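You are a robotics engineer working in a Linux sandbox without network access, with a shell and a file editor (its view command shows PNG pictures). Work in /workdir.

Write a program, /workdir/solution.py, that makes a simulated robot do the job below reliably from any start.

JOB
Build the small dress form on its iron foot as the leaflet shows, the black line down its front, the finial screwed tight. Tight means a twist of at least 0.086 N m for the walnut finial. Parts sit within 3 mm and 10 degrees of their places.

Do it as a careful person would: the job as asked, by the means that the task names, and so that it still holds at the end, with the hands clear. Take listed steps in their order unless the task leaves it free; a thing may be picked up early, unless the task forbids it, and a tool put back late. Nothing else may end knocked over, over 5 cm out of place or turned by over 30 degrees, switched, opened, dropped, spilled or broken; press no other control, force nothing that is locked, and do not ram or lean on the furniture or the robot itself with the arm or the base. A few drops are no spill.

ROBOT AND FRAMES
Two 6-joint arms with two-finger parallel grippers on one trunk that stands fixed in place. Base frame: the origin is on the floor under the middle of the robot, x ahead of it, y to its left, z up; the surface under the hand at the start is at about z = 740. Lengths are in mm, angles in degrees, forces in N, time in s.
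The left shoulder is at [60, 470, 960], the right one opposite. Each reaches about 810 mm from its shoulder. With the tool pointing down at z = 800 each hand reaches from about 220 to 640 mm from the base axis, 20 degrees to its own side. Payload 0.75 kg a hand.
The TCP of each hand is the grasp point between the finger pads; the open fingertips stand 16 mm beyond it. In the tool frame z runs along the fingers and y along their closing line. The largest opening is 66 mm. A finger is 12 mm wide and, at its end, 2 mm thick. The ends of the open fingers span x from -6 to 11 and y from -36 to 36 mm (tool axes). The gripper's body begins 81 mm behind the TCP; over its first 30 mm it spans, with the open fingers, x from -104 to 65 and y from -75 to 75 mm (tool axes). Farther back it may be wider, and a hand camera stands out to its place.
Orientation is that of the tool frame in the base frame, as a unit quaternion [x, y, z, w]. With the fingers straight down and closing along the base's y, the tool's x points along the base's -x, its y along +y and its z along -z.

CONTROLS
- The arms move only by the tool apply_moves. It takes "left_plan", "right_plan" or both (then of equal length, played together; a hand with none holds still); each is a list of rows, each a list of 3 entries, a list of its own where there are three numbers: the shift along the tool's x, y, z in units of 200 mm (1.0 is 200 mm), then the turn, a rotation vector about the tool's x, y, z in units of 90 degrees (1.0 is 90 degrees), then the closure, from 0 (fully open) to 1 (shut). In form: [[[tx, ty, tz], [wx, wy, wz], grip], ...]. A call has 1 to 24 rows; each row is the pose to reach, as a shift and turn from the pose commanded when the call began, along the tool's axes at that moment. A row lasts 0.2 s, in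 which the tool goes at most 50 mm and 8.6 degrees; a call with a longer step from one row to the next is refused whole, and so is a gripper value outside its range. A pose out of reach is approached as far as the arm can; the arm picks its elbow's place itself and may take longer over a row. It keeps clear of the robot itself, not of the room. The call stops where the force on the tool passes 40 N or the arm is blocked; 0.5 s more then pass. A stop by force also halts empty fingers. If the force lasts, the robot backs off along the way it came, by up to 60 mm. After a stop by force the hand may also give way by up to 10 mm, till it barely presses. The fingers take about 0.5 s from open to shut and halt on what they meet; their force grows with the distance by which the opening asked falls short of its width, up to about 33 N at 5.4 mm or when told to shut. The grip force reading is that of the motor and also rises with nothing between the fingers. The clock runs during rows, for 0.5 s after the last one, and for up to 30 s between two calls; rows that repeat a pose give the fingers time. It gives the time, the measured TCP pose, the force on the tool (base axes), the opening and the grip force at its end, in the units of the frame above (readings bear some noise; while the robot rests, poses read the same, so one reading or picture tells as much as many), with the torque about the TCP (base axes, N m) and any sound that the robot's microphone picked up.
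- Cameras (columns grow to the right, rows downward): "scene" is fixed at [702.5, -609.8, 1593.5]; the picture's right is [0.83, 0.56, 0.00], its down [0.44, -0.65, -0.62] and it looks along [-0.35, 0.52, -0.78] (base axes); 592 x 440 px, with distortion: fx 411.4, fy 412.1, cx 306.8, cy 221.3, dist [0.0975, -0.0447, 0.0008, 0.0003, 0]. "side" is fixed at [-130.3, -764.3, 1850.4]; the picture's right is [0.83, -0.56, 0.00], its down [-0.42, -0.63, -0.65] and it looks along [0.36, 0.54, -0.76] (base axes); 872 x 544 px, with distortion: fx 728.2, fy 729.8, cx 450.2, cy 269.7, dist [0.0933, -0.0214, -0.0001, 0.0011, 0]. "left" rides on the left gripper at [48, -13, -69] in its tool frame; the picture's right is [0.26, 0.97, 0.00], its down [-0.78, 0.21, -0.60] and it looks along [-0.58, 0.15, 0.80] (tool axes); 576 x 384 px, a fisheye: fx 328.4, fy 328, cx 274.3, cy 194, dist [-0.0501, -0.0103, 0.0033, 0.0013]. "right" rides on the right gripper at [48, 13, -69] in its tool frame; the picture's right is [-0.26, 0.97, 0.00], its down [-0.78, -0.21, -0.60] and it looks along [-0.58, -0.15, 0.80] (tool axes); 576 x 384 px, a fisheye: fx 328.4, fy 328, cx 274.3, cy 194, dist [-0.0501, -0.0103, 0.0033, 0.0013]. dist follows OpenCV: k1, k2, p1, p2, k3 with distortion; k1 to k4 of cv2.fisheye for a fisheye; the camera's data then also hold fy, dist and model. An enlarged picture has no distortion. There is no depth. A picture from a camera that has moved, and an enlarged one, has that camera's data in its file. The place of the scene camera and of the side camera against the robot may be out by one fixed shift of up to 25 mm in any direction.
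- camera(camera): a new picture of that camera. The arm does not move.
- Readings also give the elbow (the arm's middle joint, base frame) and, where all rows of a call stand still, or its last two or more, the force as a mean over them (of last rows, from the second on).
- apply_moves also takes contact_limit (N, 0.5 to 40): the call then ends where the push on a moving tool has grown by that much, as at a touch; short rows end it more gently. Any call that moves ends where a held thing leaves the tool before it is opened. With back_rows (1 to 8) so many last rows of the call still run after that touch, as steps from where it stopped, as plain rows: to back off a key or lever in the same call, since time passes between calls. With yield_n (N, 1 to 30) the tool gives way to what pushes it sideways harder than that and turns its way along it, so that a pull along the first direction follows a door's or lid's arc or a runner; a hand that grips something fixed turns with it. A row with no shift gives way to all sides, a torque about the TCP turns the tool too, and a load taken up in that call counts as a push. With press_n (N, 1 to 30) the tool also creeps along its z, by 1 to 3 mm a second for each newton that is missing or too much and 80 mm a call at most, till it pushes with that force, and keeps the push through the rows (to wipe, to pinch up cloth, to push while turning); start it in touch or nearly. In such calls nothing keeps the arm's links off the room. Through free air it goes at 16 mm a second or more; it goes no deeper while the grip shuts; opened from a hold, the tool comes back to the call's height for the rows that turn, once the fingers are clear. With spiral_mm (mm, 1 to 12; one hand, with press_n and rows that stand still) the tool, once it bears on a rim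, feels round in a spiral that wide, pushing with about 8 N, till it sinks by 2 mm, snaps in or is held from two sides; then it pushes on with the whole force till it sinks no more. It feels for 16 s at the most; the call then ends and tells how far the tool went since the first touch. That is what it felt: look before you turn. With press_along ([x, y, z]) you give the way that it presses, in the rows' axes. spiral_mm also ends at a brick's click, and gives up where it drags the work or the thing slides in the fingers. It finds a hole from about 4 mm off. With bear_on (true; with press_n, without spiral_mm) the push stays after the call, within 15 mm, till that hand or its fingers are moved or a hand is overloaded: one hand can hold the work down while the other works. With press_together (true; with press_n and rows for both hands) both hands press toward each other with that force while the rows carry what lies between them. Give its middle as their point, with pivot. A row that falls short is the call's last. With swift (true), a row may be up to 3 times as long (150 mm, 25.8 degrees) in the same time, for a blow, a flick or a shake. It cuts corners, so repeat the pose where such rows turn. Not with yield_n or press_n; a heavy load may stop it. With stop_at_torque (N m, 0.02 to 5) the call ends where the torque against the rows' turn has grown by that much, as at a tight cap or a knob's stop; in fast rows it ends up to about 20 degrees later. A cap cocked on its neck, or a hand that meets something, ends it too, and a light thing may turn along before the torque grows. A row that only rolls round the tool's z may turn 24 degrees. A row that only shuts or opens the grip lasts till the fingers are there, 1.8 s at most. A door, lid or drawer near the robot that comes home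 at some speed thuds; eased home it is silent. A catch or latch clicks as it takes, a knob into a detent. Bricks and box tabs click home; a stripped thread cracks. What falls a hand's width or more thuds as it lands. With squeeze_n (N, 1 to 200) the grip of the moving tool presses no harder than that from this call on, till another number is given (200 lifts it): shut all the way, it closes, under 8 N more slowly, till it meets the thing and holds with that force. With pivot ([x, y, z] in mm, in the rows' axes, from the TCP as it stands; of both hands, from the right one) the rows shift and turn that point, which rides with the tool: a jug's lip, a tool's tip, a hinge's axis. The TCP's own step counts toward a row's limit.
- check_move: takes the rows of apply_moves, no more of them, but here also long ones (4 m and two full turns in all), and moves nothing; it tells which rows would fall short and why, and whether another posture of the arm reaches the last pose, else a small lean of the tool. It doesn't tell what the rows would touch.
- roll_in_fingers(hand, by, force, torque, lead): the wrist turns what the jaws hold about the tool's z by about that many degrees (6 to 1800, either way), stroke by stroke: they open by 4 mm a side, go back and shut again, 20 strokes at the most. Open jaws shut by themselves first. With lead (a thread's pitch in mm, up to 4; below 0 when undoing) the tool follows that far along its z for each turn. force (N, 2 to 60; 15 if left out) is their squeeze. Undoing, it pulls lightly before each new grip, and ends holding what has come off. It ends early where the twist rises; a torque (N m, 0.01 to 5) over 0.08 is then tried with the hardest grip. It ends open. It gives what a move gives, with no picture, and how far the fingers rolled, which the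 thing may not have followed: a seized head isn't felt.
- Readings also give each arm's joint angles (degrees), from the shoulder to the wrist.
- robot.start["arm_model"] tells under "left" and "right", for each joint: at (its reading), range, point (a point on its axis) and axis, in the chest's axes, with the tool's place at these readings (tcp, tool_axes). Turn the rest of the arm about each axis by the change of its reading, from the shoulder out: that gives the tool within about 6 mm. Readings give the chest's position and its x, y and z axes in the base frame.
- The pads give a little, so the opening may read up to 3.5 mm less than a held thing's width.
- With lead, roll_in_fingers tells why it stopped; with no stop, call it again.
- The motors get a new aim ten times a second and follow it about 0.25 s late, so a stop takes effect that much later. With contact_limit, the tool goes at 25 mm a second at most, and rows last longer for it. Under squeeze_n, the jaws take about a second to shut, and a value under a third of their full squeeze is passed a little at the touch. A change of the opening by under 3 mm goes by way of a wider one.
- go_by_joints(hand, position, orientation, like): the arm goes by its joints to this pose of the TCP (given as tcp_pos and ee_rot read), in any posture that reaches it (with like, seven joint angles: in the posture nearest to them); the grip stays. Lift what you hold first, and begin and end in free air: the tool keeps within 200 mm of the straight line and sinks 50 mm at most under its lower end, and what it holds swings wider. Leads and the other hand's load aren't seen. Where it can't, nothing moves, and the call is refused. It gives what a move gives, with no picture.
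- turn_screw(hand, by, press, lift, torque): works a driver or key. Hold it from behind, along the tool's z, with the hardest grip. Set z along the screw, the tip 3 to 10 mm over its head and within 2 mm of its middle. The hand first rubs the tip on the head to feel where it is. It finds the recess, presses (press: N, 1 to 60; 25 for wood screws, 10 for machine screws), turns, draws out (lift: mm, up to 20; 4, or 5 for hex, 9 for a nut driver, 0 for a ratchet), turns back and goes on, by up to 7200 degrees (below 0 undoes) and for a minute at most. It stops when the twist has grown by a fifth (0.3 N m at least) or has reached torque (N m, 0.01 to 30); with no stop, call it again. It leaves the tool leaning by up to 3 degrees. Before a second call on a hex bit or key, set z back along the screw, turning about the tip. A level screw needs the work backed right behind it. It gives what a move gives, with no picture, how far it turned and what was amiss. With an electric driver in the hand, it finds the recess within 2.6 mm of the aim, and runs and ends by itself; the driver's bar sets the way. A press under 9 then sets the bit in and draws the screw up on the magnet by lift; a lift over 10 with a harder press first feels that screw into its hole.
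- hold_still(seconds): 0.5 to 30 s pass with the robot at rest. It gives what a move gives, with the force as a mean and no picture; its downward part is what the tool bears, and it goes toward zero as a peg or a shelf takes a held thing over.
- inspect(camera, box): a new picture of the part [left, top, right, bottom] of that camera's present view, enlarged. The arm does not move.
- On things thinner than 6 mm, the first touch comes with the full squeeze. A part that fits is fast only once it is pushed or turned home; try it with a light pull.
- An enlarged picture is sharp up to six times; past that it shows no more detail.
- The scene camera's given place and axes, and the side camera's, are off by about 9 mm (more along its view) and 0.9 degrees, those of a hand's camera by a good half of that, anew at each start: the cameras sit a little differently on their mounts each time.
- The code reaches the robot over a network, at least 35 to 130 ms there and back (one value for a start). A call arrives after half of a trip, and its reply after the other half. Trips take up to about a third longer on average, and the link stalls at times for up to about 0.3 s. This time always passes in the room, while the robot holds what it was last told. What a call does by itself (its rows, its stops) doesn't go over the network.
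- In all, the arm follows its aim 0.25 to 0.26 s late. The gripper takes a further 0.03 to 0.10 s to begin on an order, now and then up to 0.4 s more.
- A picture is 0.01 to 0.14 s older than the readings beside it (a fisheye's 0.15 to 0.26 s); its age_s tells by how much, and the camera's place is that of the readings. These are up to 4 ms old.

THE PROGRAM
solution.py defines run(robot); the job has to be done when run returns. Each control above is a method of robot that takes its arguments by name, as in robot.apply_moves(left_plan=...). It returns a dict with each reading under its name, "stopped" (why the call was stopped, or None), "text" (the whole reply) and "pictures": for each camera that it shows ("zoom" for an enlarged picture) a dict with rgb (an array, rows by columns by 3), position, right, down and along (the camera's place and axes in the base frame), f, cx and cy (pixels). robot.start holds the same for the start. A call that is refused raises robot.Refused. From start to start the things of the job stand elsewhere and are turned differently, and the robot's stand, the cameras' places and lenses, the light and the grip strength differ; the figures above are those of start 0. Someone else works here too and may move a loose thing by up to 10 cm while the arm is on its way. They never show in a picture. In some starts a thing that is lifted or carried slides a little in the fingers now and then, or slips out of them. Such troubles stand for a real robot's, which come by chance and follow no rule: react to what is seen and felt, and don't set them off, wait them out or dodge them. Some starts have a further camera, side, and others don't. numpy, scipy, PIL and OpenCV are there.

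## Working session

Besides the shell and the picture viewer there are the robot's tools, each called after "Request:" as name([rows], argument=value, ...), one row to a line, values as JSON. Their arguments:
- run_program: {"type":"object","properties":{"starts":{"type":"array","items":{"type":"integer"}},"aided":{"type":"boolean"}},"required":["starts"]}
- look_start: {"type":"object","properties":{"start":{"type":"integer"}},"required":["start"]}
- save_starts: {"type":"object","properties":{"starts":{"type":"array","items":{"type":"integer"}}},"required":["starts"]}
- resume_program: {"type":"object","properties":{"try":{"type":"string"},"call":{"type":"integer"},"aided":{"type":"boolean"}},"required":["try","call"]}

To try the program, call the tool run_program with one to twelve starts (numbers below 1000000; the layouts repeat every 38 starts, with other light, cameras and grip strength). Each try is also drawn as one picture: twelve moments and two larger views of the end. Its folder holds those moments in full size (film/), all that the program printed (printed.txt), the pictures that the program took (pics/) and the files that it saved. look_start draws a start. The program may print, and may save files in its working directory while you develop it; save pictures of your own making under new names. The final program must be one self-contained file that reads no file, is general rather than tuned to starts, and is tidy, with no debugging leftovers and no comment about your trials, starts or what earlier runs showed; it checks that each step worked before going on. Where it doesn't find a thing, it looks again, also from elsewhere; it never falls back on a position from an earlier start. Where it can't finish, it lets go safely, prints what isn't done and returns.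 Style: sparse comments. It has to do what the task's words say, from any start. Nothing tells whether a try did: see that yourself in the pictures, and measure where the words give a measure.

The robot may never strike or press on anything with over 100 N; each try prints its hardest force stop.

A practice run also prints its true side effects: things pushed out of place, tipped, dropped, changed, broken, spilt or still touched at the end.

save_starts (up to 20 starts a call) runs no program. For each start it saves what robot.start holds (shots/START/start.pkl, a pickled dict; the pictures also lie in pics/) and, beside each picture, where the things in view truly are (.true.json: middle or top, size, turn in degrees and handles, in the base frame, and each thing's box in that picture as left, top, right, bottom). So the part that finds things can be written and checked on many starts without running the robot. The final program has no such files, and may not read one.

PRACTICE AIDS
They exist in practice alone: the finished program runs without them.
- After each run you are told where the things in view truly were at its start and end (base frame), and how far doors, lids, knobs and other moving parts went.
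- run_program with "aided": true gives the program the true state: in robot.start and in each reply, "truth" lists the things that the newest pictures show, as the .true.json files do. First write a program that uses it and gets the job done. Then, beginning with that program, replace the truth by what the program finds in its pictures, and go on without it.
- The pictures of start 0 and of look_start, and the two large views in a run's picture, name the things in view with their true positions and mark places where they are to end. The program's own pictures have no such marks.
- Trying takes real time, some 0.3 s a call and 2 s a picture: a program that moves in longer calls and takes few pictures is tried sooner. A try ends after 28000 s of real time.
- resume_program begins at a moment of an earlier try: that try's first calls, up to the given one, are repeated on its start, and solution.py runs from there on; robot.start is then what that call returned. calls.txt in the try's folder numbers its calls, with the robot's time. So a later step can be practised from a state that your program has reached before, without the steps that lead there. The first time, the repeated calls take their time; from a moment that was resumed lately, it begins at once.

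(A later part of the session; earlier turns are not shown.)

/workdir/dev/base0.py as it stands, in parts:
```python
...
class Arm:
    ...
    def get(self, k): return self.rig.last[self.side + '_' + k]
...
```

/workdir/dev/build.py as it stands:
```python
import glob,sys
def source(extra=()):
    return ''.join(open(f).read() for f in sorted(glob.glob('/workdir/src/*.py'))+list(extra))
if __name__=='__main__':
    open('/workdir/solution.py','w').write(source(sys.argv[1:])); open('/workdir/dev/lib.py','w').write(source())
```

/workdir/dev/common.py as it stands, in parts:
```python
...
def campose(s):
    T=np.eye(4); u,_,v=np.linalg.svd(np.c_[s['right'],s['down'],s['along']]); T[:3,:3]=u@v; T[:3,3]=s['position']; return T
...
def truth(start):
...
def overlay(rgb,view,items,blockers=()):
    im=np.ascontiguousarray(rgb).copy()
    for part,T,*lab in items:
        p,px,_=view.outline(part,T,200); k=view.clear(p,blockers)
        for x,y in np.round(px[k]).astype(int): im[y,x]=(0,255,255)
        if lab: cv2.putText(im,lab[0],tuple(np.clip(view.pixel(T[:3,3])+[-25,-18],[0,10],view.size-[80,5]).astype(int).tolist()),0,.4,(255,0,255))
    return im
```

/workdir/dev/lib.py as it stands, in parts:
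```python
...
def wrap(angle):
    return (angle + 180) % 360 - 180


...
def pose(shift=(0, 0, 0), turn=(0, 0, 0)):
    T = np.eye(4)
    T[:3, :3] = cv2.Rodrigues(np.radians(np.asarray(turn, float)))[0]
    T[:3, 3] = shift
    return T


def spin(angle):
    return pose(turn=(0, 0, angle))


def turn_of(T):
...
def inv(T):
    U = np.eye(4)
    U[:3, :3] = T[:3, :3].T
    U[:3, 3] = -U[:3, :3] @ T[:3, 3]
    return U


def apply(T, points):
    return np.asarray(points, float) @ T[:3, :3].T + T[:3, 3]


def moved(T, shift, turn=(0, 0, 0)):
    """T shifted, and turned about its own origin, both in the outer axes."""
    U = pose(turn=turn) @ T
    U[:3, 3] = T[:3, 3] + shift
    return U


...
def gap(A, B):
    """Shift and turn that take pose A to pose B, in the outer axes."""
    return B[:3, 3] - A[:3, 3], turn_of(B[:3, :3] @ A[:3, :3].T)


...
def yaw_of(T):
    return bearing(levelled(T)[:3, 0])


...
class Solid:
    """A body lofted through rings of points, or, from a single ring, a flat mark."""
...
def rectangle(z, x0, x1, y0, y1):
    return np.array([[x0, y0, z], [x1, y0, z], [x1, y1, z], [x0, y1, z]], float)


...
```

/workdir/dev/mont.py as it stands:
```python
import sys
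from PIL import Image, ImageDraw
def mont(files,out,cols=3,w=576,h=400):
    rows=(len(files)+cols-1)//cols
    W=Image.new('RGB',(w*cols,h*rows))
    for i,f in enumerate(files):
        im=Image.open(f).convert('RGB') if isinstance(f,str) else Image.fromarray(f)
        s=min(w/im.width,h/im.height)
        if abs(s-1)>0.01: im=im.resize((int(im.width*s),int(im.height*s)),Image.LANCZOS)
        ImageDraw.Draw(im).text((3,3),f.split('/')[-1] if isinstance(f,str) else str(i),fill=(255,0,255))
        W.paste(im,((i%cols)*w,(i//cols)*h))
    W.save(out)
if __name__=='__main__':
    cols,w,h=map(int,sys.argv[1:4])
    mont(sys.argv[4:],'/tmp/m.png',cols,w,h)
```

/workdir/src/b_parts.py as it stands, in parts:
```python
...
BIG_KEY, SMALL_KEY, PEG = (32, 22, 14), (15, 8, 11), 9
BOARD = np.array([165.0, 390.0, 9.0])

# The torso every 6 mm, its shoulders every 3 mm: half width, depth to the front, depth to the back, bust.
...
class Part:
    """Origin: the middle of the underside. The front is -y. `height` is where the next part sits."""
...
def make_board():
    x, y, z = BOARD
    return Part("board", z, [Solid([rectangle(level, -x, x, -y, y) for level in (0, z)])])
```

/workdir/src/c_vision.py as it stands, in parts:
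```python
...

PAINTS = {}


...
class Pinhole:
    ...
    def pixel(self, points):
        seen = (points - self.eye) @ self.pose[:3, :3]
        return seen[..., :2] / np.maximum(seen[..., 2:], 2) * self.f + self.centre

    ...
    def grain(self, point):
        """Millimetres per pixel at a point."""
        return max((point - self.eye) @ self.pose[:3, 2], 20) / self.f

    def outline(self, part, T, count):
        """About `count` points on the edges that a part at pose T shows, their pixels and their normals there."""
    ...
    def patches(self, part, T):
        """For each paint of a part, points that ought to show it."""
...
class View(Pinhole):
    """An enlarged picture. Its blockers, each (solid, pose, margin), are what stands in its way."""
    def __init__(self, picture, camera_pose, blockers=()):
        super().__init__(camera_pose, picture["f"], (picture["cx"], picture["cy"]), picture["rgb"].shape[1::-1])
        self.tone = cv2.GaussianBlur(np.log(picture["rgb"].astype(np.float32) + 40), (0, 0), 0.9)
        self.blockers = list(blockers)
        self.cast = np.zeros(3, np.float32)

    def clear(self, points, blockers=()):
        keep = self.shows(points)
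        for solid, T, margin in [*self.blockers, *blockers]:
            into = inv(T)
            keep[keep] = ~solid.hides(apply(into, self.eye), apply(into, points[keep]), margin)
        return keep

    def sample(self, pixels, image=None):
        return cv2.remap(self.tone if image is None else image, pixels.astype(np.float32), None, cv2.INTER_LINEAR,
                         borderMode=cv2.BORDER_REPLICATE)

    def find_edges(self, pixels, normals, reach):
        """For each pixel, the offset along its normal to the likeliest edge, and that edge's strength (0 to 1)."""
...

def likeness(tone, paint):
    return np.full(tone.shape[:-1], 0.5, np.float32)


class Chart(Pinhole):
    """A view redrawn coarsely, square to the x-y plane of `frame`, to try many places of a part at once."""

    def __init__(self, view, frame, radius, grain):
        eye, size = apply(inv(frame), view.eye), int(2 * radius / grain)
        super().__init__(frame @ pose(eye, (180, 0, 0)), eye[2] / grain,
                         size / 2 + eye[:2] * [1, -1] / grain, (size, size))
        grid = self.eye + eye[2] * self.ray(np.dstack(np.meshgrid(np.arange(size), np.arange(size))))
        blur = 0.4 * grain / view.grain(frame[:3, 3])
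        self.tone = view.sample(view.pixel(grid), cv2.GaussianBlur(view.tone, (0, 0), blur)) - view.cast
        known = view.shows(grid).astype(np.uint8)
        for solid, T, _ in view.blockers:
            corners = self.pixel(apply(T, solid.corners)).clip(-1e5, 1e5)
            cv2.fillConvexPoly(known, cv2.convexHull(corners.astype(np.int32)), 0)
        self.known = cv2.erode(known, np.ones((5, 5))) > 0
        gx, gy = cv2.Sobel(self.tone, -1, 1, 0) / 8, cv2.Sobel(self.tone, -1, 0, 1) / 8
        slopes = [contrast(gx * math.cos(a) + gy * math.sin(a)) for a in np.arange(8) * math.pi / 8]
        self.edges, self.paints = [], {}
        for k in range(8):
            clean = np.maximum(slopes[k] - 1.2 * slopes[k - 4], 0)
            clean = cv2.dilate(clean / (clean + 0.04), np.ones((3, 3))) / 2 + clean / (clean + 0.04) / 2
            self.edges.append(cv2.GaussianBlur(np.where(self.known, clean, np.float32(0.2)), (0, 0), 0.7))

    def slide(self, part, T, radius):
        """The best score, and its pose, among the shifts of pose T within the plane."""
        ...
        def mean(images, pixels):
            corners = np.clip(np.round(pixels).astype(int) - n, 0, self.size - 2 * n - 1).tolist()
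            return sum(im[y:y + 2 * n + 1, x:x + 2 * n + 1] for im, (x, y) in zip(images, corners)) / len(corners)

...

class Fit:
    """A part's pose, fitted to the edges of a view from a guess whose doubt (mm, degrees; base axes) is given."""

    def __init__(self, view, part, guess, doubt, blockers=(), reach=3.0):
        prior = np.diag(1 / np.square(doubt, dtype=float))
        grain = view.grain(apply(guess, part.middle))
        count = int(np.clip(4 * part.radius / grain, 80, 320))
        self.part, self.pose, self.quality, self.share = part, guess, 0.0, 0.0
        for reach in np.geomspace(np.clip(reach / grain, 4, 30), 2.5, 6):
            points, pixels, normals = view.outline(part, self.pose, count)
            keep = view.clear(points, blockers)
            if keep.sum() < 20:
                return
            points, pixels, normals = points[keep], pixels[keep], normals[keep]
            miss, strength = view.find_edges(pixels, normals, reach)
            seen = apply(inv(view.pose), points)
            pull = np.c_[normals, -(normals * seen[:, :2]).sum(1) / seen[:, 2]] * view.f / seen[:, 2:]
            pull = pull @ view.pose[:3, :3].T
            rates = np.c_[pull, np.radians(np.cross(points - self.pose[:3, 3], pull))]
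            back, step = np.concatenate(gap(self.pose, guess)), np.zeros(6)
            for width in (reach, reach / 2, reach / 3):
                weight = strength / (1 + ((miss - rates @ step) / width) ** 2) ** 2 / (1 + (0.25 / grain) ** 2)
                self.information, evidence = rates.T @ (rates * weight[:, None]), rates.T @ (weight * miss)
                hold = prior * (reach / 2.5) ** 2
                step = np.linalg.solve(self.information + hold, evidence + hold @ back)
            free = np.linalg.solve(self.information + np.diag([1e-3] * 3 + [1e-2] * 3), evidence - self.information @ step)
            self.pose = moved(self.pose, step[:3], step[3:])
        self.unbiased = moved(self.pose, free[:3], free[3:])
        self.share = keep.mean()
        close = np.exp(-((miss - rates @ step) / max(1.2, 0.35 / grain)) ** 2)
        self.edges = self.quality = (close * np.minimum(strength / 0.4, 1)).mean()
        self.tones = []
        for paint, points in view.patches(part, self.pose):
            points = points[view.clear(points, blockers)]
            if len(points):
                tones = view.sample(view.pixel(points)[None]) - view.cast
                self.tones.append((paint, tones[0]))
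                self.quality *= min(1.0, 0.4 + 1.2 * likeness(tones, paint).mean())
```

```bash
cd /workdir; python3 - <<'E'
s=open('src/c_vision.py').read()
s=s.replace('''PAINTS = {}
''','''# Ranges of hue, saturation and value.
PAINTS = {"red": (-8, 12, .45, 1, 110, 255), "orange": (19, 34, .55, 1, 150, 255),
          "yellow": (44, 64, .45, 1, 140, 255), "green": (90, 125, .35, 1, 60, 255),
          "teal": (155, 185, .35, 1, 80, 255), "blue": (218, 248, .3, 1, 70, 255),
          "purple": (280, 330, .3, 1, 60, 255), "linen": (25, 65, .15, .52, 130, 255),
          "walnut": (12, 30, .3, .75, 35, 200), "brass": (30, 56, .4, 1, 60, 255),
          "iron": (-60, 42, 0, .3, 25, 130), "silver": (-180, 180, 0, .33, 70, 255),
          "white": (-180, 180, 0, .2, 170, 255)}
''')
s=s.replace('''def likeness(tone, paint):
    return np.full(tone.shape[:-1], 0.5, np.float32)
''','''def likeness(tone, paint):
    h0, h1, s0, s1, v0, v1 = PAINTS[paint]
    h, s, v = cv2.split(cv2.cvtColor(np.maximum(np.exp(tone) - 40, 1), cv2.COLOR_RGB2HSV))
    off_hue = np.maximum(np.abs(wrap(h - (h0 + h1) / 2)) - (h1 - h0) / 2, 0) * np.minimum(s / 0.2, 1)
    return np.exp(-(off_hue / 6) ** 2 - ((s - s.clip(s0, s1)) / 0.12) ** 2 - (np.log(v / v.clip(v0, v1)) / 0.3) ** 2)
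''')
s=s.replace("        self.cast = np.zeros(3, np.float32)\n","").replace(" - view.cast","")
a=s.index('class Fit:')
s=s[:a]+'''class Fit:
    """A part's pose, fitted to the edges of a view from a guess whose doubt (mm, degrees; base axes) is given."""

    def __init__(self, view, part, guess, doubt, blockers=(), reach=3.0):
        prior = np.diag(1 / np.square(doubt, dtype=float))
        self.grain = grain = view.grain(apply(guess, part.middle))
        self.pose, self.quality, self.share = guess, 0.0, 0.0
        count = int(np.clip(4 * part.radius / grain, 100, 320))
        for reach in np.geomspace(np.clip(reach / grain, 4, 30), 2.5, 6):
            points, pixels, normals = view.outline(part, self.pose, count)
            keep = view.clear(points, blockers)
            if keep.sum() < 20:
                return
            points, pixels, normals = points[keep], pixels[keep], normals[keep]
            miss, strength = view.find_edges(pixels, normals, reach)
            seen = apply(inv(view.pose), points)
            pull = np.c_[normals, -(normals * seen[:, :2]).sum(1) / seen[:, 2]] * view.f / seen[:, 2:]
            pull = pull @ view.pose[:3, :3].T
            rates = np.c_[pull, np.radians(np.cross(points - self.pose[:3, 3], pull))]
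            back, hold, step = np.concatenate(gap(self.pose, guess)), prior * (reach / 2.5) ** 2, np.zeros(6)
            for width in (reach, reach / 2, reach / 3):
                weight = strength / (1 + ((miss - rates @ step) / width) ** 2) ** 2 / (1 + (0.25 / grain) ** 2)
                step = np.linalg.solve((rates.T * weight) @ rates + hold, rates.T @ (weight * miss) + hold @ back)
            self.pose = moved(self.pose, step[:3], step[3:])
        close = np.exp(-((miss - rates @ step) / max(1.2, 0.35 / grain)) ** 2)
        self.share = keep.mean()
        self.quality = (close * np.minimum(strength / 0.4, 1)).mean() * min(1.0, 0.6 + 0.6 * self.share)
        for paint, points in view.patches(part, self.pose):
            points = points[view.clear(points, blockers)]
            match = likeness(view.sample(view.pixel(points)[None]), paint).mean() if len(points) else 0.3
            self.quality *= min(1.0, 0.5 + 1.2 * match)
'''
open('src/c_vision.py','w').write(s)
s=open('src/b_parts.py').read()
s+='''

def make_leaflet():
    """The sheet on its stand. Origin: the middle of its lower edge; it leans back along +x."""
    back, half, top = LEAFLET
    return Part("leaflet", top, [Solid([rectangle(0, 0, 2, -half, half), rectangle(top, back, back + 2, -half, half)])])
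'''
s=s.replace("BOARD = np.array([165.0, 390.0, 9.0])\n","BOARD, LEAFLET = np.array([165.0, 390.0, 9.0]), np.array([135.0, 210.0, 265.0])\n")
open('src/b_parts.py','w').write(s)
E
cat > /tmp/v.py <<'E'
import sys; sys.path.insert(0,'/workdir/dev')
from common import *
board,leaf=make_board(),make_leaflet(); ims=[]
def undist(p):
    K=np.array([[p['f'],0,p['cx']],[0,p.get('fy',p['f']),p['cy']],[0,0,1]]); K2=K.copy(); K2[1,1]=p['f']
    return dict(p,rgb=cv2.undistort(p['rgb'],K,np.array(p['dist'],float),None,K2))
for st in range(20):
  d=pickle.load(open(f'shots/{st}/start.pkl','rb')); tr=truth(st)
  for cam in('scene','side'):
    if cam not in d['pictures']: continue
    t0=time.time(); s=undist(d['pictures'][cam]); v=View(s,campose(s))
    ch=Chart(v,pose((450,0,745)),900,5)
    c=sorted((ch.slide(board,pose((450,0,740),(0,0,y)),420) for y in range(-12,13)),key=lambda c:-c[0])
    f=max((Fit(v,board,T,[30,30,15,1,1,3],reach=12) for _,T in c[:4]),key=lambda f:f.quality)
    L=f.pose@pose((225,0,0)); ch=Chart(v,pose(apply(L,leaf.middle)),750,5)
    c=sorted((ch.slide(leaf,L@spin(y),130) for y in range(-16,17,2)),key=lambda c:-c[0])
    g=max((Fit(v,leaf,T,[30,30,3,.5,3,3],reach=15) for _,T in c[:4]),key=lambda f:f.quality); R=inv(f.pose)@g.pose
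    print(st,cam,'%.2f %.2f'%(f.quality,f.share),apply(f.pose,board.middle)-tr['board']['centre'],round(yaw_of(f.pose)-tr['board']['yaw']-90,1),'| %.2f %.2f'%(g.quality,g.share),R[:3,3].round(),turn_of(R).round(1),round(time.time()-t0,1))
    if cam=='scene': ims.append(overlay(s['rgb'],v,[(board,f.pose),(leaf,g.pose)]))
mont(ims[:9],'/tmp/m.png',3,592,440)
E
python3 /tmp/v.py
```

```text
0 scene 0.80 1.00 [-23.63   2.86  11.96] 0.3 | 0.82 1.00 [241. -39.   7.] [-0.2  3.5 -0.7] 0.1
0 side 0.47 1.00 [-53.12 366.8   -1.67] 0.5 | 0.55 0.96 [223.   2.  -4.] [0.7 1.9 1.3] 0.1
1 scene 0.45 1.00 [-72.03  47.32   4.5 ] -0.5 | 0.71 1.00 [319.  24.   1.] [-0.   3.5 11.1] 0.1
1 side 0.63 1.00 [-6.42  0.22  5.14] 0.4 | 0.50 0.93 [257.  -2.   1.] [-0.7 -0.8  9.6] 0.1
2 scene 0.63 0.92 [-14.49  19.01   9.17] 0.8 | 0.93 0.99 [249. -21.   9.] [-0.2  2.7  4.6] 0.1
2 side 0.64 0.92 [-13.07  -0.19   1.48] 0.2 | 0.54 1.00 [251. -12.   5.] [1.6 1.3 3.9] 0.1
3 scene 0.84 0.93 [-11.71  19.14   7.25] -1.1 | 0.68 0.67 [227. 107.   6.] [ 0.4  3.9 -8.1] 0.1
3 side 0.65 1.00 [-0.97 18.09 13.3 ] -0.7 | 0.79 1.00 [227. 113.  11.] [ 0.2  3.7 -7.7] 0.1
4 scene 0.64 1.00 [-20.87  -0.53  23.89] 1.1 | 0.92 1.00 [236. -97.  15.] [0.7 3.2 4.6] 0.1
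4 side 0.62 0.87 [8.31 5.96 5.43] 0.1 | 0.56 0.96 [ 249. -112.   -1.] [-0.4  2.9  4.1] 0.1
5 scene 0.81 1.00 [15.22 -5.06 13.14] -0.0 | 0.85 1.00 [256.  31.   9.] [0.2 3.5 6.3] 0.1
5 side 0.50 1.00 [ -88.97 -347.78    5.33] 0.4 | 0.38 0.73 [355.  -5.  -1.] [-0.6  0.3  9.6] 0.1
6 scene 0.44 1.00 [-357.51  -23.57    9.81] -0.2 | 0.88 1.00 [ 162. -117.   -2.] [-0.1  1.   0.1] 0.1
6 side 0.79 1.00 [24.51 -5.91 11.24] 0.2 | 0.92 1.00 [253.  58.   8.] [  0.4   3.3 -18.5] 0.1
7 scene 0.67 1.00 [ 1.58 -4.71 14.8 ] 0.2 | 0.75 0.52 [239.  16.   1.] [0.4 2.4 3.1] 0.1
7 side 0.76 0.95 [ 25.44 -14.47  10.44] 0.8 | 0.82 0.89 [250.   9.   8.] [-0.9  3.7  1.7] 0.1
8 scene 0.75 1.00 [-0.8  13.69  5.39] -0.8 | 0.89 0.95 [237.  15.   9.] [-0.2  3.6  3.8] 0.1
8 side 0.79 1.00 [ 1.58 11.98  6.71] 0.1 | 0.45 1.00 [250.  34.  -1.] [1.3 1.7 3.9] 0.1
9 scene 0.76 1.00 [-25.02  -5.4    3.07] -0.1 | 0.94 1.00 [250. -50.   9.] [-0.1  3.1  1.2] 0.1
9 side 0.45 1.00 [414.02 219.04  -8.24] -0.5 | 0.22 0.83 [172. 126.   1.] [-0.1 -0.   0.1] 0.1
10 scene 0.77 0.92 [ -5.46 -14.87  17.88] -0.2 | 0.96 1.00 [221. -95.  10.] [0.1 2.4 5.3] 0.1
10 side 0.78 1.00 [-2.2   8.18  9.79] 0.2 | 0.93 1.00 [218. -89.  14.] [0.1 2.9 5. ] 0.1
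11 scene 0.46 1.00 [-83.19   9.69   4.11] 0.1 | 0.40 0.90 [275. -68.   3.] [  1.2  -3.5 -16. ] 0.1
11 side 0.78 0.90 [-1.7  16.48 11.19] -0.5 | 0.76 1.00 [214. -68.  12.] [  0.2   1.4 -10.7] 0.1
12 scene 0.89 1.00 [ 2.55 14.69 -0.31] 0.6 | 0.93 1.00 [249. 101.  11.] [  0.4   2.9 -11.4] 0.1
12 side 0.70 1.00 [-10.42   0.26  -9.64] 0.4 | 0.35 0.99 [270.  69.  -2.] [ -0.3  -1.1 -11.9] 0.1
13 scene 0.79 1.00 [-7.15 -8.6  15.21] 0.1 | 0.92 1.00 [248. -26.  13.] [-0.2  2.6  4.5] 0.1
13 side 0.62 1.00 [-7.22  3.49  4.46] -0.1 | 0.59 1.00 [258. -29.   2.] [-1.1  2.   4.3] 0.1
14 scene 0.50 0.93 [ -19.29 -314.08  -10.01] 0.3 | 0.55 1.00 [236.  72.  -1.] [-0.4 12.2 -0.9] 0.1
14 side 0.76 1.00 [-10.8   -5.23  10.98] -0.5 | 0.72 0.81 [232. 118.   7.] [ 0.1  3.  -8.2] 0.1
15 scene 0.46 1.00 [-382.22 -199.42  -10.07] 0.8 | 0.68 1.00 [162.  64.  -2.] [0.2 3.7 0. ] 0.1
15 side 0.64 1.00 [10.67 -0.3   0.13] 0.3 | 0.77 1.00 [236.  82.   3.] [-0.7  2.2  6.7] 0.1
16 scene 0.90 1.00 [ 7.44 -8.13 10.12] -0.2 | 0.67 1.00 [ 242. -110.    8.] [-0.3  2.1 14.4] 0.1
16 side 0.66 1.00 [-5.45 -8.73 12.01] 0.4 | 0.75 1.00 [ 242. -103.    7.] [-1.3  2.8 12.2] 0.2
17 scene 0.70 0.93 [ 0.05  5.84 17.54] -0.1 | 0.30 1.00 [165. -28.   1.] [-0.1  6.9 -0.2] 0.1
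17 side 0.42 0.87 [423.4  215.96 -20.7 ] -2.6 | 0.33 0.57 [175. -58.  -2.] [-0.1  0.6  0.2] 0.1
18 scene 0.74 0.94 [  3.66 -26.3   31.75] 1.1 | 0.40 0.74 [ 164. -146.    1.] [ 0.   2.6 -0.1] 0.1
18 side 0.70 1.00 [  9.56 -33.04   4.75] 0.6 | 0.91 1.00 [263.  -4.   8.] [-0.8  3.5  6.4] 0.1
19 scene 0.81 1.00 [ 0.77  4.07 16.26] -0.5 | 0.91 0.80 [224. 127.   7.] [ 0.2  3.  -6.1] 0.1
19 side 0.82 1.00 [-0.8  -8.36  7.48] -0.3 | 0.50 1.00 [229. 110.  -1.] [-0.5  2.8 -6.7] 0.1
```

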